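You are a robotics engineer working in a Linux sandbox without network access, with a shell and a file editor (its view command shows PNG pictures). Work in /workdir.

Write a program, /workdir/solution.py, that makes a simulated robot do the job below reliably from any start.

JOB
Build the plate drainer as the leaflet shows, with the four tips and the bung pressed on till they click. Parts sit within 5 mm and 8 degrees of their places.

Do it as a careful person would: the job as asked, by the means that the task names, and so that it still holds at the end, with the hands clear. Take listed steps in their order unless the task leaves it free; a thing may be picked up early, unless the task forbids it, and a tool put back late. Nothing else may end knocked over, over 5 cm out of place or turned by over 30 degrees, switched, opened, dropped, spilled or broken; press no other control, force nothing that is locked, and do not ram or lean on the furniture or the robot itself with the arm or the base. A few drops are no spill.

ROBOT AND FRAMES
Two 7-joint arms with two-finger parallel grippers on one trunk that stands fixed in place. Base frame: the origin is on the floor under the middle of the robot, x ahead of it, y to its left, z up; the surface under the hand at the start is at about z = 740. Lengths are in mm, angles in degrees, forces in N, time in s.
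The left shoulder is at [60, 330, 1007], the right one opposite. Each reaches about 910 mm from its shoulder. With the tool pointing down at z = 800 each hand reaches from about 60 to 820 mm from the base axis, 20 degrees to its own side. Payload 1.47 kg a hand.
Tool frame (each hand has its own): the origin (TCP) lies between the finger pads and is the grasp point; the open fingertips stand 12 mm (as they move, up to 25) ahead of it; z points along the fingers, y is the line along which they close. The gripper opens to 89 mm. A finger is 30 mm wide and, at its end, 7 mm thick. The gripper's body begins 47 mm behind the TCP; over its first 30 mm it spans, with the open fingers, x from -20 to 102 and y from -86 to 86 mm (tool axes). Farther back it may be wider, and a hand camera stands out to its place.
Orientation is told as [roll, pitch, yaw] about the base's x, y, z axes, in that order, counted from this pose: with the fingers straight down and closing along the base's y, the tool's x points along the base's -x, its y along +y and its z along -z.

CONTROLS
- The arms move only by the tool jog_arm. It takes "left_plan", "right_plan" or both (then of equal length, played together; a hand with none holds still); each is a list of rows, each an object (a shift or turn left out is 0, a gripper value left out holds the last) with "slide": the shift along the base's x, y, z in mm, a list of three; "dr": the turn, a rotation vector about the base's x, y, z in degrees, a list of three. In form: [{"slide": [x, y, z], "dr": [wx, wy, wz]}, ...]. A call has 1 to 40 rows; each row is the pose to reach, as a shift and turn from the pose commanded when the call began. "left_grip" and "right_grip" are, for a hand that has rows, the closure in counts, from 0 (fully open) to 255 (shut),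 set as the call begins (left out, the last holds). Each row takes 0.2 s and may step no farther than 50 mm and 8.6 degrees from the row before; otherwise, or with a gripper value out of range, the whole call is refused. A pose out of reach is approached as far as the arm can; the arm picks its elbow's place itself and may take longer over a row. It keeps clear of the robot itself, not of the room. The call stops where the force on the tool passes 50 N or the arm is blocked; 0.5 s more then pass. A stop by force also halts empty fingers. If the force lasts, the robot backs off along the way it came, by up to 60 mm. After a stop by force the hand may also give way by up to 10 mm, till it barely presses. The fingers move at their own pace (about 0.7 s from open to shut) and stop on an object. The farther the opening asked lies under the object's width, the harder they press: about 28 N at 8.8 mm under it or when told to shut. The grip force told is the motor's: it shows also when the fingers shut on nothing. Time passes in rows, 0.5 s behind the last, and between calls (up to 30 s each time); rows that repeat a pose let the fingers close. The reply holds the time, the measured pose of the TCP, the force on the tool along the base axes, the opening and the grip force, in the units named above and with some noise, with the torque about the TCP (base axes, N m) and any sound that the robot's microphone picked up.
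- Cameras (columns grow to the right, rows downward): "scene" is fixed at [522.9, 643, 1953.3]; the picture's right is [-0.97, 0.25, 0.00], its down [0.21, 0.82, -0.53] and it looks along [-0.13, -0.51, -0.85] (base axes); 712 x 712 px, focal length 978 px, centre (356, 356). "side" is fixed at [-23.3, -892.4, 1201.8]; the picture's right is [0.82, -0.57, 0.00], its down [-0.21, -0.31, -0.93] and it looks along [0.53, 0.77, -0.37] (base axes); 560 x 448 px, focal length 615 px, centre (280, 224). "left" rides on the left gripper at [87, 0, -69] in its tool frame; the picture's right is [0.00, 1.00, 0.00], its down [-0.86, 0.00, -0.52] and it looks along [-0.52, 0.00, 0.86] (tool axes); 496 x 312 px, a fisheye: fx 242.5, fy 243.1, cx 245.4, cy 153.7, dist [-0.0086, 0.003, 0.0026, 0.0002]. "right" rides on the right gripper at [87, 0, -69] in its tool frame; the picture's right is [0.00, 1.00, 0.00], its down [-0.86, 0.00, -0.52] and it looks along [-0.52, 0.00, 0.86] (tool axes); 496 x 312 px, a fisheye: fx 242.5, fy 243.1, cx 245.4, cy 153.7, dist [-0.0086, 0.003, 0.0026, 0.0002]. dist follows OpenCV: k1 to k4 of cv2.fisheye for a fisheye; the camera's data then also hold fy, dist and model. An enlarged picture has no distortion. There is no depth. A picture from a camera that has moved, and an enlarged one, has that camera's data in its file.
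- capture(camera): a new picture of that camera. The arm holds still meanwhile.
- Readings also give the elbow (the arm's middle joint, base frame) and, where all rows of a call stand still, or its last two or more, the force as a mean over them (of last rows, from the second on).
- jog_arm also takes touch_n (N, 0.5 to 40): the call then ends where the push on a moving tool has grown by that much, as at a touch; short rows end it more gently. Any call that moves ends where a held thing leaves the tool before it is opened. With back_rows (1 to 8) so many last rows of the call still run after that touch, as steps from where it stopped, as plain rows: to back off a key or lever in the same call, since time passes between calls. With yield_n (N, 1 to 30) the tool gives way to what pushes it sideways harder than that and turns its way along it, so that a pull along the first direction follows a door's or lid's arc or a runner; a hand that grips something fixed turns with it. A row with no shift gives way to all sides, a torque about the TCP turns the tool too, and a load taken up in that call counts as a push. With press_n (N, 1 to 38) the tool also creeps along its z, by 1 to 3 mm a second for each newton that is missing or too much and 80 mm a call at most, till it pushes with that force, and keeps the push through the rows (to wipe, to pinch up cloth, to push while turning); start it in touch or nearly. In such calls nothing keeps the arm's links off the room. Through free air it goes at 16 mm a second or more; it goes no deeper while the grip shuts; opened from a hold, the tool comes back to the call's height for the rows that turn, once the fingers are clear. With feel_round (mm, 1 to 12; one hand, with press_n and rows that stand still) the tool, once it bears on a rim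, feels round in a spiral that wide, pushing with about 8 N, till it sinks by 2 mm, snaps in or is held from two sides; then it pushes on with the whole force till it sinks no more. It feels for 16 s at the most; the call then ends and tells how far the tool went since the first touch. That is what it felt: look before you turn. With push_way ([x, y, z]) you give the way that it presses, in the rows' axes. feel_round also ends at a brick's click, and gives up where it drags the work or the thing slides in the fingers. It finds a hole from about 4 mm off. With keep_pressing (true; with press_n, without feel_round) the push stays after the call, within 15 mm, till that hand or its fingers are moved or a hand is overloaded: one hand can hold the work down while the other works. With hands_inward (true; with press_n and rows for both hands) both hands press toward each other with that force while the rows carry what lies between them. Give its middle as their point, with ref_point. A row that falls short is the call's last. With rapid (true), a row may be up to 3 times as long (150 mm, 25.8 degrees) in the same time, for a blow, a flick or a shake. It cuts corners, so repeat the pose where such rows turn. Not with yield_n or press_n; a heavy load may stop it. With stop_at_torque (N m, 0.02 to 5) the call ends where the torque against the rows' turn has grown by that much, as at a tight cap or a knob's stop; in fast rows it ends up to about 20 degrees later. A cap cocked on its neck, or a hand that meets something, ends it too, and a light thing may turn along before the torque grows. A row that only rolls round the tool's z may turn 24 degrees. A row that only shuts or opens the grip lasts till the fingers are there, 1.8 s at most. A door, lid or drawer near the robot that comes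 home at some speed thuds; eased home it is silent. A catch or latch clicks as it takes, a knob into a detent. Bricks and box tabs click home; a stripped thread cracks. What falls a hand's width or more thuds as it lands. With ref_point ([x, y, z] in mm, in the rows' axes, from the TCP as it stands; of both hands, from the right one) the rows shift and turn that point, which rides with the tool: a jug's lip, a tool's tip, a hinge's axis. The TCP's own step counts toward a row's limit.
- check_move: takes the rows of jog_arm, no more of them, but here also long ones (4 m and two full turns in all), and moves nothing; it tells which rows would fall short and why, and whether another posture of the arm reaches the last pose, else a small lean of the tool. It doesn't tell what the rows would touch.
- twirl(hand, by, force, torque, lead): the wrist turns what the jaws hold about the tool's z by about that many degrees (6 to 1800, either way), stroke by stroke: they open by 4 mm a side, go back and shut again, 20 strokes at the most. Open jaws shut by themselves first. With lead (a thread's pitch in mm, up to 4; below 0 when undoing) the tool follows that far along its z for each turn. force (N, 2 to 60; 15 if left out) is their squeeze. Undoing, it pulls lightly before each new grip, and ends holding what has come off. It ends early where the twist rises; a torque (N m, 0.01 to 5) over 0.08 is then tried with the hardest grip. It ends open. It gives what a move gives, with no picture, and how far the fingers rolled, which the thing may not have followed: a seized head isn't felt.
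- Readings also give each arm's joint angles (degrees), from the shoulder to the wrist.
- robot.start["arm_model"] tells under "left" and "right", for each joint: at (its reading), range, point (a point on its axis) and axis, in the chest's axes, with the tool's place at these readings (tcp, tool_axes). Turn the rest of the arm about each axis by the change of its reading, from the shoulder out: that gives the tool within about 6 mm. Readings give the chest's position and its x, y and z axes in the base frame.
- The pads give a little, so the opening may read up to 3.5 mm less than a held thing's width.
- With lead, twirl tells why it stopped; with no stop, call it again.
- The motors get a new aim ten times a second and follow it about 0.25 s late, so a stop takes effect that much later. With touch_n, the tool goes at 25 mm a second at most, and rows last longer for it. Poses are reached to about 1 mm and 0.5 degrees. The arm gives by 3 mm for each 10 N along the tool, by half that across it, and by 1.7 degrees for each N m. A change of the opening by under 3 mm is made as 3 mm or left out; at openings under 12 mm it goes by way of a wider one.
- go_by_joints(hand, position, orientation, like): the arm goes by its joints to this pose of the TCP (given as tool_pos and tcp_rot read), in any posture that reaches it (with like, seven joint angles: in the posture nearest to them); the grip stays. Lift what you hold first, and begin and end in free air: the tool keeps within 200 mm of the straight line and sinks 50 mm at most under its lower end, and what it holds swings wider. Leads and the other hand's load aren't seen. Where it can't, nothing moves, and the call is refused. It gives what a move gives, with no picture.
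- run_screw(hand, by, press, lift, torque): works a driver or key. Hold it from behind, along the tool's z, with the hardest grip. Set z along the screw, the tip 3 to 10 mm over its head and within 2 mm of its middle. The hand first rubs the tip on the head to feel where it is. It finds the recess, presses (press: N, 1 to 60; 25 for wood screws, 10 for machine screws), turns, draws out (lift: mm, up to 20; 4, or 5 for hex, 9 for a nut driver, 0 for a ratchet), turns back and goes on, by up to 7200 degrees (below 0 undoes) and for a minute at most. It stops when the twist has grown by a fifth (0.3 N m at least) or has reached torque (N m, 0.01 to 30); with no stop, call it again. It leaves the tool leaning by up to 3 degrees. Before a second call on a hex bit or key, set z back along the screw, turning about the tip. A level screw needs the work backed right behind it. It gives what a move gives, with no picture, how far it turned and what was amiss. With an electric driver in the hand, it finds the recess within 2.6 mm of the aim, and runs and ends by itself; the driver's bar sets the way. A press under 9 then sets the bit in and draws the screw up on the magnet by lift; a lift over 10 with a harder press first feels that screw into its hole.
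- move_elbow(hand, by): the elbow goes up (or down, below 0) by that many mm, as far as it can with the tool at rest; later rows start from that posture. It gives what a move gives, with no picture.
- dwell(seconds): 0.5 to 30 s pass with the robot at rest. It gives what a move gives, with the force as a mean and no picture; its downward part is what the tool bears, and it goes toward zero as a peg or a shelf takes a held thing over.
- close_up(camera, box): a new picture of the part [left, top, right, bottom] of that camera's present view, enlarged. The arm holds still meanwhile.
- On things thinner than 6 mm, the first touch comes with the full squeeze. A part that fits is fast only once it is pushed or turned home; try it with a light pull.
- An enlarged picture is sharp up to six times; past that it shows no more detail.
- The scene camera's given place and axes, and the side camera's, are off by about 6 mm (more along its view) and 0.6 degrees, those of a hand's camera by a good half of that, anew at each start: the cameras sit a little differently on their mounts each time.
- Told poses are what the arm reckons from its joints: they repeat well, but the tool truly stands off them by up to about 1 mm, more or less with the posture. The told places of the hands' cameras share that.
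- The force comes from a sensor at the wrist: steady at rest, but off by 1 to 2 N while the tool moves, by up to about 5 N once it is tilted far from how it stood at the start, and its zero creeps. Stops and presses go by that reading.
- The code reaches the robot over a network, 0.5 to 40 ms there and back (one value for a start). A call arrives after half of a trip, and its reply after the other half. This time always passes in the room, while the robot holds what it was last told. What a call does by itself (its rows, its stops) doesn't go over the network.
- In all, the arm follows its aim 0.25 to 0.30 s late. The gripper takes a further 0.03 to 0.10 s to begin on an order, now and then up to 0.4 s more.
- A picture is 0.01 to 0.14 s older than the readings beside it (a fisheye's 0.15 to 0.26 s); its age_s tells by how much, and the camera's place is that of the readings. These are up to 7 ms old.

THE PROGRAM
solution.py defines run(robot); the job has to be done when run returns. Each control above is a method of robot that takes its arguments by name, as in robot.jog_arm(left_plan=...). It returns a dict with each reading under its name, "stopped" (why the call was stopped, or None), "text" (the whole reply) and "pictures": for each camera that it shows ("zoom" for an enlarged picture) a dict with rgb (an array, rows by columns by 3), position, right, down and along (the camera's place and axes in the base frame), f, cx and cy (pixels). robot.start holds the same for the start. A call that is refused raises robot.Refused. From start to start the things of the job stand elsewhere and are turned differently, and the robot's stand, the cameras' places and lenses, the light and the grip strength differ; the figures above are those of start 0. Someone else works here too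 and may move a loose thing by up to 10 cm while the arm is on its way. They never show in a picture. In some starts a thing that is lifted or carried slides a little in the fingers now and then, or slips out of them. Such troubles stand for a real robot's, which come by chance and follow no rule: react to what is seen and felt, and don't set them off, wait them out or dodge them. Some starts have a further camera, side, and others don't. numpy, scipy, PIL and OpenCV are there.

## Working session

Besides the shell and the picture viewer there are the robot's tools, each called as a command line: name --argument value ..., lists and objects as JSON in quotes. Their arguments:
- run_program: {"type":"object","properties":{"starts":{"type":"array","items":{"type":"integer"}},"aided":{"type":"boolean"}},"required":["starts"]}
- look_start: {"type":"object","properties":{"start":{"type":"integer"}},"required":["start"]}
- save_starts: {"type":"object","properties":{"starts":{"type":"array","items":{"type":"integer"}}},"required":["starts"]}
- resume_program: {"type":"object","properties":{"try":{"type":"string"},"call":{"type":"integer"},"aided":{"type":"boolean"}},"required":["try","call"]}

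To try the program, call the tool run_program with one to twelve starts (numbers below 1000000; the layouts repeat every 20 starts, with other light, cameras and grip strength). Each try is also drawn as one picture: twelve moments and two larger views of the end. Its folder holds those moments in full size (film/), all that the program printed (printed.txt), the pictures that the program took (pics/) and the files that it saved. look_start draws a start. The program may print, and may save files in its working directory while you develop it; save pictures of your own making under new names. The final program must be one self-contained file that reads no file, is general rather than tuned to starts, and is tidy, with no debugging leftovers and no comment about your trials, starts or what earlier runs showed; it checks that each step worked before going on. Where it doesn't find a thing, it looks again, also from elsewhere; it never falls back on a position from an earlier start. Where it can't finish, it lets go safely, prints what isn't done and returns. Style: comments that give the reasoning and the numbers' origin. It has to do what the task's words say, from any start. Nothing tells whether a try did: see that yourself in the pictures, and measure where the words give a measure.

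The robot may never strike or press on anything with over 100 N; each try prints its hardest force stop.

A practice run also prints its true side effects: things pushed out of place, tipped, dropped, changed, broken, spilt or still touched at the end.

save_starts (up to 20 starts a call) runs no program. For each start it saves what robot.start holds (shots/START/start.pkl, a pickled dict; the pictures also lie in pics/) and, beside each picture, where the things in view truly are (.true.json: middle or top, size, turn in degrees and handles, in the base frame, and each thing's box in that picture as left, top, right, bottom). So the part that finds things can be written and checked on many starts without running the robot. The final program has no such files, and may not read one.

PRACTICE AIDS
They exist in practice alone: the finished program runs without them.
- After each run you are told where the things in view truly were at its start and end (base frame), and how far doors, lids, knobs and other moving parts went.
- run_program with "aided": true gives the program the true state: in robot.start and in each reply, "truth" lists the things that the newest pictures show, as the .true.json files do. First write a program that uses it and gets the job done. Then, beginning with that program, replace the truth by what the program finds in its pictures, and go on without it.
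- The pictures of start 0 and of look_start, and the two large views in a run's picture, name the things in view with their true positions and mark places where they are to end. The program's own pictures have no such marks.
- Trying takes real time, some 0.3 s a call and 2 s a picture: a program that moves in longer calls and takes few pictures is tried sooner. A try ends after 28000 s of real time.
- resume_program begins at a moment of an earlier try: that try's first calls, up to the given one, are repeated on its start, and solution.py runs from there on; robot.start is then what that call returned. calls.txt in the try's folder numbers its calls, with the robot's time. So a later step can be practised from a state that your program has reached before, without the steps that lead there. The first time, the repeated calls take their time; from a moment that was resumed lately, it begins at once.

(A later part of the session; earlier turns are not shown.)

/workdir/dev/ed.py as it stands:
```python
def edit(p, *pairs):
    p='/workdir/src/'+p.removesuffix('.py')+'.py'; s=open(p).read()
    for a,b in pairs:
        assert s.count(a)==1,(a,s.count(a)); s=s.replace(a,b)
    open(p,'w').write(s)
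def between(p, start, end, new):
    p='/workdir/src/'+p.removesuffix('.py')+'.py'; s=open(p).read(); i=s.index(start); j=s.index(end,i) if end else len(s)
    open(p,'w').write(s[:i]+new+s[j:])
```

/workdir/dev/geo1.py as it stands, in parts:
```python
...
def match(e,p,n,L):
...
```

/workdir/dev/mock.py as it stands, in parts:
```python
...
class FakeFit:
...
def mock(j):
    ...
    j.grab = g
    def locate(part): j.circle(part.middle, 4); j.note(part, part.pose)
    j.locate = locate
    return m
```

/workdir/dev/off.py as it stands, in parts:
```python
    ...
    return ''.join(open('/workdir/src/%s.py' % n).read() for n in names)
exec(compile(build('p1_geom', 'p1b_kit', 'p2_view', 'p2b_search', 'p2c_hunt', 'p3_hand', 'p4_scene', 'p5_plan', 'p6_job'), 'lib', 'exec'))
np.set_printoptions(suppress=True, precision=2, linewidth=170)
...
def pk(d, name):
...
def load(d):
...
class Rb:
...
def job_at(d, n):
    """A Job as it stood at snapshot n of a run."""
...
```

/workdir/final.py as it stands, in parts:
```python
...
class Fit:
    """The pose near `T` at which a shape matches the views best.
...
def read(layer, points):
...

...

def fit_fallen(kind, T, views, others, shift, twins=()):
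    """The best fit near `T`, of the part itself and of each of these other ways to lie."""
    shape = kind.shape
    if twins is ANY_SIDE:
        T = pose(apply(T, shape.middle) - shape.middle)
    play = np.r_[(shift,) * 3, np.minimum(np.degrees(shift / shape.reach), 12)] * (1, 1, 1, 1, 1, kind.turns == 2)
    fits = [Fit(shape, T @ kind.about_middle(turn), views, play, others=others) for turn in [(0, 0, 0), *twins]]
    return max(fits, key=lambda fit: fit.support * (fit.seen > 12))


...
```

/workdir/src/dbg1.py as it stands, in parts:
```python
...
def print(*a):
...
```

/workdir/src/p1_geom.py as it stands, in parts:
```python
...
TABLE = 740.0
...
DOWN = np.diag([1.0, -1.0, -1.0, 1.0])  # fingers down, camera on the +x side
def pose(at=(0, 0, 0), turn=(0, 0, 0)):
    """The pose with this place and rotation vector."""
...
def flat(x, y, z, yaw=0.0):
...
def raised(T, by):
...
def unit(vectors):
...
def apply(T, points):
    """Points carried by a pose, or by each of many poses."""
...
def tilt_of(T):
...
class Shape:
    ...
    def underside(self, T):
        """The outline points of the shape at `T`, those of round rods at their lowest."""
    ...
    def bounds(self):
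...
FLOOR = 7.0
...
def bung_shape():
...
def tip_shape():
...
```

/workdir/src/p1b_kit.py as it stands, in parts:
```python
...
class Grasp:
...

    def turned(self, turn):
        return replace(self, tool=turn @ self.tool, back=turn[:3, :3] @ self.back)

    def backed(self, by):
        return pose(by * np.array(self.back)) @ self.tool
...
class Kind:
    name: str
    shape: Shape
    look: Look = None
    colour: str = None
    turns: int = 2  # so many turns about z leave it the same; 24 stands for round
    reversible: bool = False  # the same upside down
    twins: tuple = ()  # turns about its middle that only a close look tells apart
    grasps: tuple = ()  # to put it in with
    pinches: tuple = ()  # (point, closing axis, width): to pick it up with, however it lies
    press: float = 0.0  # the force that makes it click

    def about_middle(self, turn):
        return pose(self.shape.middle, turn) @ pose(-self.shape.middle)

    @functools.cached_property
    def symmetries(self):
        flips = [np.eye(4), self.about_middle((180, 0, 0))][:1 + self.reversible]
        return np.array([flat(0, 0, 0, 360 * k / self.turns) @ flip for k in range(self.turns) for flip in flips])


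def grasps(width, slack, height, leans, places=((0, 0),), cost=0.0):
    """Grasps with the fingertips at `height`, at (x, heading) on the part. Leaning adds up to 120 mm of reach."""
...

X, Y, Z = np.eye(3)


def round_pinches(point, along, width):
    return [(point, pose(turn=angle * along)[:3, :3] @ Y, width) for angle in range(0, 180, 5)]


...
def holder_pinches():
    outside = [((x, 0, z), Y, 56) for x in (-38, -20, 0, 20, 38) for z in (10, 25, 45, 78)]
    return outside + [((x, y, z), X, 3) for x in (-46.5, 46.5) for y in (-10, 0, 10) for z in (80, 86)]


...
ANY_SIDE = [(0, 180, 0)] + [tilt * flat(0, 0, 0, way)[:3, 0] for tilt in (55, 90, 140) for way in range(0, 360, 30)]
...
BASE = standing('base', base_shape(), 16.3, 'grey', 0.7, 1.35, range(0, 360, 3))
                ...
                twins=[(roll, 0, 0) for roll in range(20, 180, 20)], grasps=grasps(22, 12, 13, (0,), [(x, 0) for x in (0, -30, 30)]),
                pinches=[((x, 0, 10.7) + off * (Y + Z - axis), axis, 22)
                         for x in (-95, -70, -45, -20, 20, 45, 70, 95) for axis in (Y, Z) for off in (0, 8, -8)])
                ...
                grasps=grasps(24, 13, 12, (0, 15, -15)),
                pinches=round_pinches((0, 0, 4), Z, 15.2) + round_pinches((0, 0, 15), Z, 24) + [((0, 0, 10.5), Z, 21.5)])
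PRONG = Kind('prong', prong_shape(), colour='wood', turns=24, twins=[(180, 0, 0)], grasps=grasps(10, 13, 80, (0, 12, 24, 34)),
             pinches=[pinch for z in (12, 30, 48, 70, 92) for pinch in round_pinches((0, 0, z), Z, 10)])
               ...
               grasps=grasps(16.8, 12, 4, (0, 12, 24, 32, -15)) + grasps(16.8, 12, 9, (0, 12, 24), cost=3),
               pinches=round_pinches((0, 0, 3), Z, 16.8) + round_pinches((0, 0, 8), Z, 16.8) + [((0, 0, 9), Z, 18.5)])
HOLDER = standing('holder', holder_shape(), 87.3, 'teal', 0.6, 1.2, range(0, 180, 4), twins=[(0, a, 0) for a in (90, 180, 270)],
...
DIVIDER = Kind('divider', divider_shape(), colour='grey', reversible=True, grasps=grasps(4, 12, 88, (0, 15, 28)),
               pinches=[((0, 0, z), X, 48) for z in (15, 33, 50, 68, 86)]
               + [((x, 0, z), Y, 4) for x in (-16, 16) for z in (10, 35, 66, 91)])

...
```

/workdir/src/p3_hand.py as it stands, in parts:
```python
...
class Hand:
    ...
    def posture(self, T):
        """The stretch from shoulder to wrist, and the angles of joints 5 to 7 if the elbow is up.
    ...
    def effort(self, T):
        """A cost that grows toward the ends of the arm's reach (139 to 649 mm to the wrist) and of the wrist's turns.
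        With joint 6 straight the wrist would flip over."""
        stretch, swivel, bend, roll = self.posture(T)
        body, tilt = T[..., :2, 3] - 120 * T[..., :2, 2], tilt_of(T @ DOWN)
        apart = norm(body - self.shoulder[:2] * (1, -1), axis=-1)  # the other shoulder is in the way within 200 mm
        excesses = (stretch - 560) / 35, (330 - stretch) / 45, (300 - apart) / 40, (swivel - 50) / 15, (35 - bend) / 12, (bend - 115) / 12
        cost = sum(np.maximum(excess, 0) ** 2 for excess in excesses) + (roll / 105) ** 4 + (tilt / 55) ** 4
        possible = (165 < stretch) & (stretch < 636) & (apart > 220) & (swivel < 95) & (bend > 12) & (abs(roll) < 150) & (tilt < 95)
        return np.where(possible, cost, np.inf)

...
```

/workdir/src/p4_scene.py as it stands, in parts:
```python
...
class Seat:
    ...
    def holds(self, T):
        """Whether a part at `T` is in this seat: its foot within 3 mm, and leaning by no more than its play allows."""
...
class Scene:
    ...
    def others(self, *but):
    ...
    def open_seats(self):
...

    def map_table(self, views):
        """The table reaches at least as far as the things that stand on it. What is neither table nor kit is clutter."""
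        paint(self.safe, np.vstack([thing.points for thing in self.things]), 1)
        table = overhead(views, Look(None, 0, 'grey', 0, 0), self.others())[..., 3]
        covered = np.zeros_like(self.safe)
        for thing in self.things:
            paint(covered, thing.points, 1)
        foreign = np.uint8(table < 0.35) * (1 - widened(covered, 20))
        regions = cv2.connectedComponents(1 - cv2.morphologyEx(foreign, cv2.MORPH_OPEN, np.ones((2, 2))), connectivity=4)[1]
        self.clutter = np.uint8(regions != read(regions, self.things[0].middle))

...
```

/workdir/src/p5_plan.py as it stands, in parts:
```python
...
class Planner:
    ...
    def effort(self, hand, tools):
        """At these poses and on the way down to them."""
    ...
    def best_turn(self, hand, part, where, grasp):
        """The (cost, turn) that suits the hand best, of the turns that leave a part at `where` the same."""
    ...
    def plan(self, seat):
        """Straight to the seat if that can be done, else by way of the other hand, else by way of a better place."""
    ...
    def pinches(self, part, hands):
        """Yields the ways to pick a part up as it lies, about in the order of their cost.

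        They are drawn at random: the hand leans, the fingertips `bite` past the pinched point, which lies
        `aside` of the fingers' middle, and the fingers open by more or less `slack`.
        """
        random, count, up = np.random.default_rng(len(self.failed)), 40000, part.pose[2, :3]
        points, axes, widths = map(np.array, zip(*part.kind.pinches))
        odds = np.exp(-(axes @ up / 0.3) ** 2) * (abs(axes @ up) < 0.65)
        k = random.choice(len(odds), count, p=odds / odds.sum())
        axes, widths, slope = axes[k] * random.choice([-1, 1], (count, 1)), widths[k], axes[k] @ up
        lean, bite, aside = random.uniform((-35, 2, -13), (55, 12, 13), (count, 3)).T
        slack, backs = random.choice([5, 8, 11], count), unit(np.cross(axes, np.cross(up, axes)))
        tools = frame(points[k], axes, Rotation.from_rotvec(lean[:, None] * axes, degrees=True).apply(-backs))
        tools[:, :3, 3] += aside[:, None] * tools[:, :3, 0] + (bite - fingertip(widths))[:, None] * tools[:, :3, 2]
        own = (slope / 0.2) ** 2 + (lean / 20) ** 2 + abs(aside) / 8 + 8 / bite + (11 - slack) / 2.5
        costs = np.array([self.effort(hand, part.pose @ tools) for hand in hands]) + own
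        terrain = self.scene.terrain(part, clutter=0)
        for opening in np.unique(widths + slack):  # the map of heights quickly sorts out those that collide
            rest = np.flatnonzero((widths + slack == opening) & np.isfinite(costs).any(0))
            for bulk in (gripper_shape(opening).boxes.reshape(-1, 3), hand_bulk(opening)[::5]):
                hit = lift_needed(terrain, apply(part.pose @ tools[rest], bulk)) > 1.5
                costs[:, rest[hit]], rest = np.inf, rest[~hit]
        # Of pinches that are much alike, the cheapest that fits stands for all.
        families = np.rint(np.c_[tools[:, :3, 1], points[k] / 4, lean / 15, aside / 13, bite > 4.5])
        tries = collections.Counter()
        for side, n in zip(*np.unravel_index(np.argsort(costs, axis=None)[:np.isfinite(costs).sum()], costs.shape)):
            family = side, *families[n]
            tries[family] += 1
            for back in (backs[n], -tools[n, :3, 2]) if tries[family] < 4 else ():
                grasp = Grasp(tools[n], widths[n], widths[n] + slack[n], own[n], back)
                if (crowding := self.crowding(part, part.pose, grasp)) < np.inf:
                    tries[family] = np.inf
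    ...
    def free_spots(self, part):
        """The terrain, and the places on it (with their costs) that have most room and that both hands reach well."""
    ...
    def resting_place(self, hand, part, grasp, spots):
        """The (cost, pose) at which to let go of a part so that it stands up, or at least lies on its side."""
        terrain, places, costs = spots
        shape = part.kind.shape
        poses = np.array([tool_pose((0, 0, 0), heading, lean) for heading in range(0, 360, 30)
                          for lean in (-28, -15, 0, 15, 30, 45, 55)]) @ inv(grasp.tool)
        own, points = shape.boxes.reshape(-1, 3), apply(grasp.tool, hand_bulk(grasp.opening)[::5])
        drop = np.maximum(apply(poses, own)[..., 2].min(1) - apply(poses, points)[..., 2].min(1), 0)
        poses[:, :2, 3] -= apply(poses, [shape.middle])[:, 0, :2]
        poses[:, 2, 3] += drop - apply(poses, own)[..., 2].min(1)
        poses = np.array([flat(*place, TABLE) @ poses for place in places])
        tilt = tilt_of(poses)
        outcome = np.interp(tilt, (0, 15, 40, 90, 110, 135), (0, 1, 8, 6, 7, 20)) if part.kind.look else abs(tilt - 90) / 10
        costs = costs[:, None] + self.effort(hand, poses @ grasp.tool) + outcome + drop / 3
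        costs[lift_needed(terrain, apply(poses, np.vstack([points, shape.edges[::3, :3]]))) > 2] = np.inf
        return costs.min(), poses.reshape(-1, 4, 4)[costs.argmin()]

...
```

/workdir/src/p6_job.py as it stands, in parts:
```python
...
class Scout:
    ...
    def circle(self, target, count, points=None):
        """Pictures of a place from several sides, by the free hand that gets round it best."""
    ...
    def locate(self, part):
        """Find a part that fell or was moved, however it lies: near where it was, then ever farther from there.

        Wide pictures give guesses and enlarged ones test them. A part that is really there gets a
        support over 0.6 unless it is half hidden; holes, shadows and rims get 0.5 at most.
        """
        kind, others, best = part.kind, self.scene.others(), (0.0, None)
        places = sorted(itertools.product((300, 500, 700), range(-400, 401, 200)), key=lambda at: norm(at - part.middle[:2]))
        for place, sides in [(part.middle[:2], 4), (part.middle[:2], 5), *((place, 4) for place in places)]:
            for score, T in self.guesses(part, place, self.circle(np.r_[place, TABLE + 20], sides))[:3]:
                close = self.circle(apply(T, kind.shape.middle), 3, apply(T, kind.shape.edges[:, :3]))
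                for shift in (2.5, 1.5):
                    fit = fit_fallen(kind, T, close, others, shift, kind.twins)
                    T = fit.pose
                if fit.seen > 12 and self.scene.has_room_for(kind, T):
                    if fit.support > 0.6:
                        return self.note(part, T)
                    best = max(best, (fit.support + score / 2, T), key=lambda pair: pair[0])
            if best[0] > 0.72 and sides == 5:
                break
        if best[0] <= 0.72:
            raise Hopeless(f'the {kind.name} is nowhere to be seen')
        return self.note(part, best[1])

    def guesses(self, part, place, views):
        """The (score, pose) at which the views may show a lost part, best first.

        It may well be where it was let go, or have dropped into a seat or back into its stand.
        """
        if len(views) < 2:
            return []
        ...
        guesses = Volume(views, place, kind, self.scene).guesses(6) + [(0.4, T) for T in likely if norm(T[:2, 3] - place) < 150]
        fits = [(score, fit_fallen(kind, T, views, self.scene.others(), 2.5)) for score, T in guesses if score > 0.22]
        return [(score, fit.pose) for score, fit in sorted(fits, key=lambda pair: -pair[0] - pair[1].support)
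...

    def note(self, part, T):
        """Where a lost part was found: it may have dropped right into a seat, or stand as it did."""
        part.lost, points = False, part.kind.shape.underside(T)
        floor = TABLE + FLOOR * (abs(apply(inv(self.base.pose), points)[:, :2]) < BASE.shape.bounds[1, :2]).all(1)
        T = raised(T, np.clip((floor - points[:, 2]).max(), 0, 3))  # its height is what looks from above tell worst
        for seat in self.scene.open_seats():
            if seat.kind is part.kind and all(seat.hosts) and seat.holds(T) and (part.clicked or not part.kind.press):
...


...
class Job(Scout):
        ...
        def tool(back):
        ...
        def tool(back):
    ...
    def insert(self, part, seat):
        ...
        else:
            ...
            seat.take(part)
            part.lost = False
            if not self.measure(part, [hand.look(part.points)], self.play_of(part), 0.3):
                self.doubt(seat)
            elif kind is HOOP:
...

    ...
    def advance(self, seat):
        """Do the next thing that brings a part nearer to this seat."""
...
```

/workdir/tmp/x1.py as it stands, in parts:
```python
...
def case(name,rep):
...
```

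```bash
cd /workdir && cat > tmp/x3.py <<'E'
import sys; sys.path.insert(0,'tmp')
from x1 import *
st,j,seat,part,T,ter=case(sys.argv[1],int(sys.argv[2])); m=mock(j); P=j.planner
for k in range(int(sys.argv[3])): j.advance(seat)
print('part',part.middle,'tilt',tilt_of(part.pose),'axis',part.pose[:3,2], 'seat',seat.pose[:3,3])
at_seat=functools.cache(lambda hand,grasp: grasp.cost+P.best_turn(hand,part,seat.pose,grasp)[0])
print([[round(float(at_seat(h,g)),1) for g in part.kind.grasps] for h in j.hands])
spots=P.free_spots(part); t=time.time(); L=list(itertools.islice(P.pinches(part,j.hands),200)); print(len(L),time.time()-t)
for least,p in L[::8]:
    c,w=P.resting_place(p.hand,part,p.grasp,spots); W=part.pose@p.grasp.tool
    print(p.hand.name[0],'%.1f %.1f'%(least,p.cost),'w',p.grasp.width,p.grasp.opening,'y',p.grasp.tool[:3,1],'z',p.grasp.tool[:3,2],'tips',apply(p.grasp.tool,(0,0,25)),'rest %.1f tilt %.0f'%(c,tilt_of(w)))
E
python3 tmp/x3.py tip 9 3
```

```text
part [ 430.   -100.    744.68] tilt 90.0 axis [-0.87 -0.5   0.  ] seat [675.64  -1.99 851.05]
[[inf, 1.3, 2.8, 5.0, 5.0, inf, 4.3, 5.8], [inf, 1.2, 2.8, 5.1, 4.9, inf, 4.2, 5.8]]
123 3.938857078552246
l 1.5 1.5 w 18.5 29.5 y [0. 0. 1.] z [ 1.   -0.03  0.  ] tips [5.1  0.74 9.  ] rest 6.0 tilt 90
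r 2.8 2.8 w 18.5 29.5 y [-0. -0. -1.] z [ 1.   -0.06  0.  ] tips [4.   0.92 9.  ] rest 6.0 tilt 90
r 3.1 6.1 w 16.8 27.8 y [0. 1. 0.] z [1.   0.   0.06] tips [ 3.25  0.   18.32] rest 6.5 tilt 94
l 3.3 3.3 w 16.8 27.8 y [-0.09 -1.    0.  ] z [ 1.   -0.09  0.01] tips [ 4.26 -0.37 14.84] rest 6.0 tilt 91
l 3.6 3.6 w 18.5 29.5 y [0. 0. 1.] z [0.99 0.13 0.  ] tips [2.42 5.03 9.  ] rest 6.0 tilt 90
r 3.8 3.8 w 18.5 29.5 y [-0. -0. -1.] z [ 1.   -0.04  0.  ] tips [ 5.79 12.3   9.  ] rest 6.0 tilt 90
l 4.0 6.2 w 16.8 27.8 y [ 0.09  1.   -0.  ] z [ 0.98 -0.09 -0.16] tips [ 1.68 -0.15 -2.83] rest 6.4 tilt 81
l 4.2 4.2 w 16.8 27.8 y [0. 1. 0.] z [ 0.98  0.   -0.22] tips [ 1.48  0.   -7.72] rest 6.3 tilt 92
r 4.5 4.5 w 18.5 29.5 y [0. 0. 1.] z [1. 0. 0.] tips [  3.25 -10.81   9.  ] rest 6.0 tilt 90
l 4.7 4.7 w 16.8 27.8 y [0. 1. 0.] z [ 0.98  0.   -0.22] tips [0.86 0.   1.75] rest 6.4 tilt 92
l 5.0 5.0 w 16.8 27.8 y [-0. -1. -0.] z [ 0.92  0.   -0.39] tips [-1.04  0.   -7.78] rest 6.3 tilt 82
r 5.9 9.7 w 16.8 27.8 y [0. 1. 0.] z [ 0.99  0.   -0.12] tips [ 0.98  0.   -4.95] rest 6.4 tilt 83
r 7.2 7.2 w 18.5 23.5 y [-0. -0. -1.] z [0.92 0.39 0.  ] tips [-0.66 13.07  9.  ] rest 6.0 tilt 90
r 9.5 9.5 w 18.5 26.5 y [0. 0. 1.] z [0.91 0.41 0.  ] tips [-2.66 12.37  9.  ] rest 6.0 tilt 90
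r 11.8 11.8 w 18.5 23.5 y [-0. -0. -1.] z [ 0.8 -0.6  0. ] tips [ -3.72 -12.14   9.  ] rest 6.1 tilt 90
l 17.3 17.3 w 16.8 24.8 y [0. 1. 0.] z [ 0.61  0.   -0.8 ] tips [-8.83  0.   -6.31] rest 4.6 tilt 22
```

```bash
cd /workdir && python3 - <<'E'
s=open('dev/mock.py').read()
s=s.replace("def locate(part): j.circle(part.middle, 4); j.note(part, part.pose)","""def locate(part):
        j.circle(part.middle, 4); T = part.pose; sh = part.kind.shape
        if not any(s.kind is part.kind and all(s.hosts) and s.holds(T) for s in j.scene.open_seats()):
            k = min((0, 90, 180), key=lambda a: abs(tilt_of(T) - a) - 20 * (a == 0 and part.kind.look is not None))
            T = pose(turn=(k - tilt_of(T)) * unit(np.cross(Z, T[:3, 2]))) @ T; T[:3, 3] += part.middle - apply(T, sh.middle)
            T = raised(T, TABLE - sh.underside(T)[:, 2].min())
        j.note(part, T)""")
open('dev/mock.py','w').write(s)
E
(timeout 550 python3 tmp/x1.py '[4,6,9,13,16]' tip > tmp/o0 2>&1 &  python3 tmp/x3.py tip 9 2; python3 tmp/x3.py divider 0 0;  wait); cat tmp/o0
```

```text
part [ 430.  -100.   748.2] tilt 90.0 axis [-0.87 -0.5   0.  ] seat [675.64  -1.99 851.05]
[[inf, 1.3, 2.8, 5.0, 5.0, inf, 4.3, 5.8], [inf, 1.2, 2.8, 5.1, 4.9, inf, 4.2, 5.8]]
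200 5.813245534896851
l 1.2 1.2 w 18.5 29.5 y [0. 0. 1.] z [ 1.   -0.03  0.  ] tips [ 8.31 -2.9   9.  ] rest 6.1 tilt 90
l 2.0 2.6 w 16.8 27.8 y [0. 1. 0.] z [ 0.99  0.   -0.14] tips [6.29 0.   1.14] rest 6.3 tilt 82
l 2.3 5.0 w 16.8 27.8 y [0. 1. 0.] z [ 1.    0.   -0.03] tips [ 8.48  0.   10.45] rest 6.2 tilt 88
l 2.7 2.7 w 16.8 27.8 y [-0. -1. -0.] z [ 1.    0.   -0.04] tips [7.47 0.   9.56] rest 6.1 tilt 87
l 2.9 4.4 w 16.8 27.8 y [0. 1. 0.] z [ 1.    0.   -0.07] tips [2.76 0.   6.86] rest 6.2 tilt 86
r 3.0 3.0 w 18.5 29.5 y [-0. -0. -1.] z [0.97 0.26 0.  ] tips [ 4.09 10.3   9.  ] rest 6.0 tilt 90
l 3.1 3.1 w 16.8 27.8 y [-0. -1. -0.] z [ 0.98  0.   -0.17] tips [ 5.98  0.   -8.76] rest 6.3 tilt 95
l 3.3 3.3 w 18.5 29.5 y [0. 0. 1.] z [0.99 0.16 0.  ] tips [ 6.18 -6.81  9.  ] rest 6.0 tilt 90
r 3.5 3.5 w 18.5 29.5 y [-0. -0. -1.] z [ 0.99 -0.15  0.  ] tips [ 3.39 -3.58  9.  ] rest 6.0 tilt 90
l 3.6 4.8 w 16.8 27.8 y [0. 1. 0.] z [ 0.99  0.   -0.12] tips [ 2.38  0.   -0.68] rest 6.3 tilt 83
r 3.8 3.8 w 18.5 29.5 y [0. 0. 1.] z [0.98 0.2  0.  ] tips [4.75 7.65 9.  ] rest 6.2 tilt 90
r 3.9 3.9 w 18.5 29.5 y [0. 0. 1.] z [ 0.92 -0.4   0.  ] tips [ 1.85 -7.77  9.  ] rest 6.0 tilt 90
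r 4.1 4.1 w 18.5 29.5 y [0. 0. 1.] z [ 0.99 -0.16  0.  ] tips [ 5.39 11.6   9.  ] rest 6.2 tilt 90
r 4.2 4.2 w 18.5 29.5 y [0. 0. 1.] z [ 0.91 -0.41  0.  ] tips [  1.14 -11.64   9.  ] rest 6.0 tilt 90
l 4.4 4.4 w 16.8 27.8 y [-0.09 -1.    0.  ] z [ 0.92 -0.08 -0.38] tips [ 1.49 -0.13  3.33] rest 6.3 tilt 82
r 4.6 4.6 w 16.8 27.8 y [-0.17  0.98  0.  ] z [ 0.97  0.17 -0.14] tips [2.82 0.5  1.  ] rest 6.5 tilt 82
l 4.9 4.9 w 16.8 27.8 y [ 0.09 -1.   -0.  ] z [ 0.91  0.08 -0.4 ] tips [-0.26 -0.02 -6.39] rest 6.4 tilt 82
l 5.4 5.4 w 16.8 21.8 y [0. 1. 0.] z [ 0.99  0.   -0.14] tips [ 6.46  0.   14.48] rest 6.3 tilt 82
l 5.7 5.7 w 16.8 24.8 y [-0. -1. -0.] z [0.99 0.   0.15] tips [ 6.13  0.   -7.22] rest 6.4 tilt 99
r 5.9 7.0 w 16.8 27.8 y [-0.26  0.97  0.  ] z [ 0.96  0.26 -0.14] tips [ 1.6   0.43 -8.95] rest 6.5 tilt 82
l 6.4 6.4 w 16.8 27.8 y [ 0.09  1.   -0.  ] z [ 0.88 -0.08 -0.47] tips [-0.85  0.07 -6.7 ] rest 6.7 tilt 77
l 6.9 10.5 w 16.8 27.8 y [-0. -1. -0.] z [0.9  0.   0.43] tips [-0.31  0.   10.48] rest 6.8 tilt 100
l 8.7 8.7 w 16.8 27.8 y [0. 1. 0.] z [ 0.77  0.   -0.63] tips [-1.12  0.   -8.22] rest 7.2 tilt 66
l 9.9 9.9 w 16.8 27.8 y [0. 1. 0.] z [ 0.79  0.   -0.62] tips [-5.56  0.   -3.64] rest 5.7 tilt 24
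r 11.2 11.2 w 16.8 21.8 y [0. 1. 0.] z [ 0.9   0.   -0.44] tips [1.55 0.   0.01] rest 7.2 tilt 64
part [ 580.77 -287.98  741.95] tilt 90.0 axis [1.   0.02 0.  ] seat [ 581.74 -143.32  751.83]
[[inf, 2.0, 4.1], [0.5, 2.1, 5.3]]
0 0.2260749340057373
tip 4/5 #4 l0S(16)>r8H(15) 54s | #6 l5S(16)>r8H(15) 40s | #9 l14S(10)>l1S(7)>l1S(7)>l1S(7)>l1S(7) 155s | #13 l0S(7)>l8H(19) 69s | #16 l8H(17) 12s
```

```bash
cd /workdir && cat > tmp/edit.py <<'E'
import sys; sys.path.insert(0,'dev')
from ed import *
edit('p5_plan', ("""        lean, bite, aside = random.uniform((-35, 2, -13), (55, 12, 13), (count, 3)).T
        slack, backs = random.choice([5, 8, 11], count), unit(np.cross(axes, np.cross(up, axes)))
""", """        lean, bite, aside, slack = (random.choice(values, count) for values in (
            np.arange(-30, 55, 7.5), (2, 3, 4, 5, 6, 8, 12), (-12, -6, 0, 6, 12), (5, 8, 11)))
        backs = unit(np.cross(axes, np.cross(up, axes)))
"""),
("points[k] / 4, lean / 15, aside / 13, bite > 4.5])", "points[k] / 4, (lean + 1) / 15, aside / 13, bite > 4.5])"),
("(0, 1, 8, 6, 7, 20)", "(0, 1, 8, 14, 15, 28)"))
E
python3 tmp/edit.py; cat > tmp/x4.py <<'E'
import sys; sys.path.insert(0,'tmp')
from x1 import *
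import cProfile,pstats
st,j,seat,part,T,ter=case(sys.argv[1],int(sys.argv[2])); m=mock(j); P=j.planner
for k in range(int(sys.argv[3])): j.advance(seat)
pr=cProfile.Profile(); pr.enable(); p=P.plan(seat); pr.disable()
pstats.Stats(pr).sort_stats('cumtime').print_stats(12)
print(p.cost,p.grasp.tool)
if p.taker:
  for h,g in ((p.hand,p.grasp),(p.taker,p.second)): print(h.name,np.round(h.posture(p.via@g.tool)),h.effort(p.via@g.tool),tilt_of(p.via@g.tool@DOWN),(p.via@g.tool)[:3,3],(p.via@g.tool)[:3,2],g.cost)
E
python3 tmp/x4.py tip 9 2 | cut -c1-150 & python3 tmp/x4.py tip 2 0 | tail -8; wait
```

```text
         22364 function calls (22135 primitive calls) in 0.065 seconds

   Ordered by: cumulative time
   List reduced from 128 to 12 due to restriction <12>

   ncalls  tottime  percall  cumtime  percall filename:lineno(function)
        1    0.000    0.000    0.065    0.065 lib:1369(plan)
        1    0.000    0.000    0.064    0.064 lib:1387(direct)
        6    0.000    0.000    0.060    0.010 lib:1359(best_turn)
        9    0.000    0.000    0.050    0.006 lib:1348(crowding)
        9    0.001    0.000    0.045    0.005 lib:1252(crowding)
        4    0.000    0.000    0.040    0.010 lib:1374(at_seat)
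      225    0.013    0.000    0.033    0.000 lib:1266(gap_to)
      606    0.018    0.000    0.018    0.000 {method 'reduce' of 'numpy.ufunc' objects}
      225    0.000    0.000    0.017    0.000 {method 'all' of 'numpy.ndarray' objects}
      362    0.011    0.000    0.012    0.000 lib:72(apply)
        6    0.000    0.000    0.009    0.002 lib:1339(effort)


2.619719578299528 [[ 0.69 -0.71  0.15 -3.77]
 [-0.69 -0.71 -0.15  3.77]
 [ 0.21  0.   -0.98 30.84]
 [ 0.    0.    0.    1.  ]]


30.335997187644274 [[ -0.26  -0.97   0.    -3.11]
 [  0.97  -0.26  -0.    11.59]
 [  0.     0.     1.   -18.67]
 [  0.     0.     0.     1.  ]]
left [444.  90.  70. -27.] 10.897498488204821 76.16126069597185 [486.03 -73.96 972.32] [-0.14 -0.96 -0.24] 3.5
right [404.  72.  88. -73.] 6.02845057994661 76.16126069597185 [ 473.97 -126.04  974.6 ] [-0.14  0.96 -0.24] 4.551111111111111
```

```bash
cd /workdir && cat > tmp/x5.py <<'E'
import sys,re; sys.path.insert(0,'dev')
from off import *
r=Rb(); r.start=pickle.load(open('shots/0/start.pkl','rb')); H={h.name:h for h in Job(r).hands}
for d in sorted(glob.glob('runs/019*')+glob.glob('runs/02[01]*')):
    V=pk(d,'views'); last={}; n=0
    for l in open(d+'/log.txt'):
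        m=re.match(r'   ([lr]) t.* el(\d+) j7 (-?\d+)',l)
        if m: last[m[1]]=m[2],int(m[3])
        m=re.match(r'   look v(\d+) (\w+) hand_over (\w+)',l)
        if m:
            n+=1; h=H[m[2]]; T=V[int(m[1])]['tool']
            if n%4==3: s='%s %s '%(d[5:],m[3])
            if n%4 in(3,0): s+=' | %s %s tilt %.0f el %s j7 %d'%(m[2][0],np.int32(h.posture(T)),tilt_of(T@DOWN),last[m[2][0]][0],last[m[2][0]][1]*h.roll_sign)
            if n%4==0: print(s)
E
python3 tmp/x5.py
```

```text
019_start7 hoop  | l [419  54  56 -29] tilt 46 el 1300 j7 -30 | r [371  64  45 114] tilt 45 el 1298 j7 115
019_start7 hoop  | l [353  45  17   1] tilt 44 el 1282 j7 -19 | r [483  41  77 -53] tilt 44 el 1268 j7 -61
019_start7 hoop  | l [421  55  57 -16] tilt 46 el 1263 j7 6 | r [369  67  47 117] tilt 47 el 1204 j7 67
019_start7 hoop  | l [375  69  57 -55] tilt 56 el 1302 j7 -54 | r [411  68  56 131] tilt 55 el 1295 j7 133
019_start8 hoop  | l [485  42  77  51] tilt 45 el 1237 j7 71 | r [349  45  16 -17] tilt 45 el 1291 j7 -48
019_start8 hoop  | l [496  47  71  47] tilt 45 el 1217 j7 74 | r [324  57  25 -11] tilt 45 el 1302 j7 -4
019_start8 prong  | l [331  49  32 -74] tilt 43 el 1190 j7 -3 | r [476  48  70 -57] tilt 45 el 1270 j7 -56
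019_start8 prong  | l [ 377   95   17 -108] tilt 51 el 1236 j7 94 | r [501  44  91  -6] tilt 52 el 1268 j7 -1
019_start9 hoop  | l [442  43  75  50] tilt 45 el 1285 j7 54 | r [384  52  18  -6] tilt 45 el 1302 j7 0
020_start16 bung  | l [421  71  42 -64] tilt 51 el 1157 j7 8 | r [371  63  57 114] tilt 50 el 1285 j7 106
020_start17 tip  | l [459  44  76  51] tilt 46 el 1280 j7 52 | r [373  53  13 -23] tilt 45 el 1293 j7 -3
021_start1 bung  | l [ 323   75   13 -128] tilt 48 el 1009 j7 -10 | r [388  45  69 131] tilt 45 el 1061 j7 65
021_start1 prong  | l [376  48  13 -63] tilt 39 el 1118 j7 29 | r [492  36  83 -56] tilt 39 el 1270 j7 -46
021_start1 prong  | l [513  55 103  33] tilt 71 el 1086 j7 76 | r [369 129  34 123] tilt 71 el 1299 j7 125
021_start11 prong  | l [459  42  74  51] tilt 43 el 1278 j7 54 | r [365  43  20 -30] tilt 43 el 1304 j7 -23
021_start11 prong  | l [293  45  12 -55] tilt 48 el 1301 j7 -70 | r [401  46  76 -48] tilt 48 el 1107 j7 74
021_start11 tip  | l [457  44  75  51] tilt 45 el 1274 j7 46 | r [356  48  11 -30] tilt 47 el 1267 j7 78
021_start13 prong  | l [374  51  13 -66] tilt 40 el 1279 j7 -38 | r [486  37  82 -55] tilt 41 el 1262 j7 -71
021_start13 prong  | l [430  41  84  53] tilt 46 el 1301 j7 54 | r [323  48  11  57] tilt 45 el 1285 j7 -100
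```

```bash
cd /workdir && cat > tmp/edit.py <<'E'
import sys; sys.path.insert(0,'dev')
from ed import *
edit('p3_hand', ("(swivel - 50) / 15, (35 - bend) / 12", "(swivel - 65) / 20, (42 - bend) / 12"), ("(swivel < 95)", "(swivel < 105)"))
E
python3 tmp/edit.py; (python3 tmp/u7.py 0 > tmp/o0 & python3 tmp/u7.py 1 > tmp/o1; wait); cat tmp/o0 tmp/o1
```

```text
0 raR0(3) raL0(6) hoR0(3) hoR0(4) hoR0(4) hoL0(5) hoL0(5) hoL0(3) buR15(9) prR0(2) prR0(2) prR0(2) prR0(3) tiL0(2) tiL0(2) tiL12(3) tiR15(3) hoR0(1) diR0(3) diR0(4) 2s
2 raR0(2) raL0(4) hoL0(3) hoL0(4) hoL0(4) hoL0(5) hoL0(5) hoL0(5) buR15(5) prR12(4) prR12(3) prR0(2) prR0(1) tiL12(3) tiR12(2) tiR12(3) tiR0(5) hoR0(6) diR0(3) diR0(4) 3s
5 raL0(1) raR0(3) hoL0(3) hoL0(5) hoL0(5) hoL0(5) hoL0(5) hoL0(4) buR15(7) prL24(6) prR12(4) prR12(3) prR12(2) tiL0(2) tiR12(3) tiR12(3) tiR24(6) hoR0(2) diR0(3) diR0(4) 2s
9 raL0(1) raR0(3) hoL0(3) hoL0(5) hoL0(5) hoL0(5) hoL0(5) hoL0(3) buL15(5) prR0(2) prR0(2) prR0(2) prR0(1) tiL0(2) tiR0(2) tiR12(3) tiR12(3) hoR0(4) diR0(3) diR0(4) 2s
11 raL0(3) raL0(6) hoR0(3) hoR0(5) hoL0(5) hoL0(5) hoL0(5) hoL0(3) buL15(5) prR0(3) prR0(2) prR0(2) prR0(1) tiL0(1) tiR0(1) tiL0(2) tiR12(3) hoR0(1) diR0(3) diR0(5) 2s
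13 raR0(1) raL0(3) hoL0(3) hoL0(5) hoL0(5) hoL0(5) hoL0(5) hoL0(3) buL15(4) prL12(3) prR12(3) prR12(3) prR0(1) tiL0(3) tiL0(3) tiL15(5) tiL15(5) hoR15(6)w diR0(3) diR0(3) 3s
1 raR0(1) raL0(5) hoL0(3) hoL0(5) hoL0(5) hoL0(5) hoL0(6) hoR0(6) buR15(15) prL0(2) prL0(2) prR0(2) prR0(1) tiL0(2) tiR0(3) tiR12(6) tiR24(6) hoR0(1) diR0(3) diR0(3) 3s
3 raL0(1) raR0(5) hoR0(3) hoL0(5) hoL0(5) hoL0(5) hoL0(5) hoL0(3) buR15(5) prR0(3) prR0(2) prR0(2) prR0(1) tiL0(2) tiR0(2) tiR0(2) tiR12(3) hoR0(1) diR0(3) diR0(4) 2s
7 raR0(3) raR0(5) hoL0(3) hoL0(5) hoL0(5) hoL0(5) hoL0(5) hoL0(4) buL0(2) prL0(2) prL0(2) prL0(2) prR0(1) tiL15(4) tiR12(4) tiL15(6) tiR24(10) hoR0(1) diL0(2) diL0(3) 3s
10 raL0(1) raR0(3) hoL0(3) hoL0(5) hoL0(5) hoL0(5) hoL0(5) hoL0(3) buL15(5) prL12(3) prR12(3) prR12(3) prR0(1) tiL0(2) tiL0(3) tiL12(4) tiR24(6) hoR0(3) diR0(3) diR0(4) 2s
12 raR0(1) raL0(5) hoL0(3) hoL0(5) hoL0(5) hoL0(5) hoL0(5) hoL0(6) buR0(3) prL12(5) prR12(3) prR12(3) prR0(2) tiL0(2) tiR12(2) tiR12(2) tiR12(2) hoR0(1) diR0(3) diR0(3) 2s
```

```bash
cd /workdir && cat > tmp/edit.py <<'E'
import sys; sys.path.insert(0,'dev')
from ed import *
edit('p1b_kit',
("""    twins: tuple = ()  # turns about its middle that only a close look tells apart
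""", """    twins: tuple = ()  # turns that only a close look tells apart
    pivot: tuple = None  # of those turns, if it is not the middle
"""),
("    pinches: tuple = ()  # (point, closing axis, width): to pick it up with, however it lies\n", "    pinches: tuple = ()  # to pick it up with, however it lies\n"),
("""    def about_middle(self, turn):
        return pose(self.shape.middle, turn) @ pose(-self.shape.middle)
""", """    def turned(self, turn):
        pivot = np.array(self.pivot or self.shape.middle)
        return pose(pivot, turn) @ pose(-pivot)
"""),
("self.about_middle((180, 0, 0))", "self.turned((180, 0, 0))"),
("""X, Y, Z = np.eye(3)
""", """X, Y, Z = np.eye(3)
Pinch = collections.namedtuple('Pinch', 'point axis width cost', defaults=[0])
"""),
("""    return [(point, pose(turn=angle * along)[:3, :3] @ Y, width) for angle in range(0, 180, 5)]
""", """    return [Pinch(point, pose(turn=angle * along)[:3, :3] @ Y, width) for angle in range(0, 180, 5)]


def slanted_pinches(shape):
    \"\"\"From rim to rim of a small round part, for where the hand has room to turn one way only.\"\"\"
    found = []
    for tilt, way in itertools.product((22, 45, 68), range(0, 360, 10)):
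        axis = (flat(0, 0, 0, way) @ pose(turn=(0, tilt, 0)))[:3, 2]
        found.append(Pinch(shape.middle, axis, round(np.ptp(shape.edges[:, :3] @ axis)), 8))
    return found
"""),
("outside = [((x, 0, z), Y, 56)", "outside = [Pinch((x, 0, z), Y, 56)"),
("outside + [((x, y, z), X, 3)", "outside + [Pinch((x, y, z), X, 3)"),
("pinches=[((x, 0, 10.7) + off", "pinches=[Pinch((x, 0, 10.7) + off"),
(" + [((0, 0, 10.5), Z, 21.5)])", "\n                + [Pinch((0, 0, 10.5), Z, 21.5)] * 5 + slanted_pinches(bung_shape()))"),
(" + [((0, 0, 9), Z, 18.5)])", "\n               + [Pinch((0, 0, 9), Z, 18.5)] * 5 + slanted_pinches(tip_shape()))"),
("turns=24, twins=[(180, 0, 0)], grasps=grasps(10, 13, 80, (0, 12, 24, 34)),", "turns=24, twins=[(180, 0, 0)], pivot=(0, 0, 52),\n             grasps=grasps(10, 13, 80, (0, 12, 24, 34)),"),
("pinches=[((0, 0, z), X, 48)", "pinches=[Pinch((0, 0, z), X, 48)"),
("+ [((x, 0, z), Y, 4)", "+ [Pinch((x, 0, z), Y, 4)"))
edit('p1b_kit', ("Z, 21.5)] * 5", "Z, 21.5)]"), ("Z, 18.5)] * 5", "Z, 18.5)]"))
edit('p5_plan', ("points, axes, widths = map(", "points, axes, widths, extras = map("),
("odds = np.exp(-(axes @ up / 0.3) ** 2) * (abs(axes @ up) < 0.65)", "odds = np.exp(-(axes @ up / 0.3) ** 2 - extras / 8) * (abs(axes @ up) < 0.65)"),
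("own = (slope / 0.2) ** 2", "own = extras[k] + (slope / 0.2) ** 2"))
between('p2c_hunt', "def fit_fallen(", None, '''def fit_fallen(kind, T, views, scene, shift, twins=()):
    """The best fit near `T`, of the part itself and of each of these other ways to lie."""
    shape = kind.shape
    if twins is ANY_SIDE:
        T = pose(apply(T, shape.middle) - shape.middle)
    play = np.r_[(shift,) * 3, np.minimum(np.degrees(shift / shape.reach), 12)] * (1, 1, 1, 1, 1, kind.turns == 2)
    fits = [Fit(shape, T @ kind.turned(turn), views, play, others=scene.others()) for turn in [(0, 0, 0), *twins]]
    return max(fits, key=lambda fit: fit.support * (fit.seen > 12) - 0.04 * max(scene.sunk(shape, fit.pose) - 3, 0))
''')
edit('p4_scene', ("    def map_table(self", '''    def sunk(self, shape, T):
        """How deep a shape at `T` would be in the table or in the base's floor."""
        points = shape.underside(T)
        floor = TABLE + FLOOR * (abs(apply(inv(self.things[0].pose), points)[:, :2]) < BASE.shape.bounds[1, :2]).all(1)
        return max((floor - points[:, 2]).max(), 0)

    def map_table(self'''))
edit('p6_job', ("kind, others, best = part.kind, self.scene.others(), (0.0, None)", "kind, best = part.kind, (0.0, None)"),
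("fit_fallen(kind, T, close, others, shift", "fit_fallen(kind, T, close, self.scene, shift"),
("fit_fallen(kind, T, views, self.scene.others(), 2.5)", "fit_fallen(kind, T, views, self.scene, 2.5)"),
("""        part.lost, points = False, part.kind.shape.underside(T)
        floor = TABLE + FLOOR * (abs(apply(inv(self.base.pose), points)[:, :2]) < BASE.shape.bounds[1, :2]).all(1)
        T = raised(T, np.clip((floor - points[:, 2]).max(), 0, 3))  # its height is what looks from above tell worst
""", """        part.lost = False
        T = raised(T, min(self.scene.sunk(part.kind.shape, T), 3))  # its height is what looks from above tell worst
"""))
E
python3 tmp/edit.py; cat > tmp/x6.py <<'E'
import sys; sys.path.insert(0,'dev')
from off import *
d='runs/021_start1'; H,V=load(d); F=pk(d,'fits'); S=pk(d,'snaps')
n=max(k for k,s in enumerate(S) if s['view']<=112); j,_=job_at(d,n)
T=[f for f in F if f['views']==[112,113,114,115]][1]['out']
f=fit_fallen(PRONG,T,V[116:119],j.scene,2.5,PRONG.twins); print(f.support,tilt_of(f.pose),apply(f.pose,PRONG.shape.middle))
E
python3 tmp/x6.py; (timeout 500 python3 tmp/x1.py '[0,7,8,15,18,27,1,2,4,9]' tip > tmp/o0 2>&1 &  timeout 500 python3 tmp/v2.py 3 > tmp/o1 2>&1; wait); cat tmp/o0 tmp/o1
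```

```text
0.5235007192325853 0.10867138325596001 [482.93 -97.02 806.08]
tip 7/10 #0 **no hand can [621. 158. 748.] pinches 0 2s | #7 **no hand can [620.  99. 756.] pinches 0 2s | #8 r0H(38) 4s | #15 r0S(38)>r5H(20) 27s | #18 r18S(41)>r23H(22) 46s | #27 **no hand can [417.  13. 756.] pinches 0 2s | #1 r5H(13) 7s | #2 l0H(22) 16s | #4 l23H(25) 12s | #9 l9S(15)>l12(3) 29s
rail 17 z [9, 32, 37, 39, 39]
rail 14 z [7, 15, 34, 39]
hoop 28 z [13, 42, 15, 32, 33, 43, 45]
hoop 30 z [13, 42, 42, 15, 43, 43, 43, 45]
hoop 27 z [13, 42, 43, 19, 31, 43, 45]
hoop 35 z [13, 42, 43, 25, 15, 82, 129, 126, 61]
hoop 34 z [13, 42, 43, 43, 38, 112, 129, 110, 45]
hoop 27 z [13, 42, 43, 43, 43, 43, 45]
bung 38 z [11, 32, 41, 41, 41, 42, 42, 42, 42, 34]
prong 26 z [16, 39, 30, 14, 30, 42, 45]
prong 21 z [16, 39, 44, 42, 43, 45]
prong 19 z [16, 39, 33, 42, 45]
prong 17 z [16, 39, 33, 44, 45]
tip 25 z [10, 39, 41, 41, 73, 134, 137]
tip 29 z [7, 14, 41, 41, 57, 132, 140, 137]
tip 30 z [10, 39, 41, 41, 88, 133, 144, 137]
tip 34 z [7, 41, 41, 14, 14, 67, 108, 139, 137]
holder 18 z [10, 40, 40, 40, 35]
divider 20 z [15, 37, 40, 101, 110]
divider 20 z [15, 37, 40, 101, 110]
12.943868398666382
```

```bash
cd /workdir && ls && cat mk.sh && wc -l src/*.py && cat tmp/x6.py
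```

```text
dev
final.py
mk.sh
mont.py
pics
runs
shots
solution.py
src
src_bak_021
src_v1
start0
tmp
#!/bin/sh
cd /workdir/src
cat p1_geom.py p1b_kit.py p2_view.py p2b_search.py p2c_hunt.py p3_hand.py p4_scene.py p5_plan.py p6_job.py > ../final.py
cat ../final.py dbg0.py dbg1.py "$@" > ../solution.py
cd ..; python3 -c "import solution"
    32 src/dbg0.py
    72 src/dbg1.py
    15 src/e_drop.py
    31 src/e_drop2.py
    19 src/e_joints.py
    17 src/e_lean.py
    25 src/e_meet.py
    15 src/e_press.py
    11 src/e_slide.py
    38 src/e_survey.py
   370 src/p1_geom.py
   142 src/p1b_kit.py
   195 src/p2_view.py
   133 src/p2b_search.py
   111 src/p2c_hunt.py
   182 src/p3_hand.py
   190 src/p4_scene.py
   235 src/p5_plan.py
   628 src/p6_job.py
  2461 total
import sys; sys.path.insert(0,'dev')
from off import *
d='runs/021_start1'; H,V=load(d); F=pk(d,'fits'); S=pk(d,'snaps')
n=max(k for k,s in enumerate(S) if s['view']<=112); j,_=job_at(d,n)
T=[f for f in F if f['views']==[112,113,114,115]][1]['out']
f=fit_fallen(PRONG,T,V[116:119],j.scene,2.5,PRONG.twins); print(f.support,tilt_of(f.pose),apply(f.pose,PRONG.shape.middle))
```

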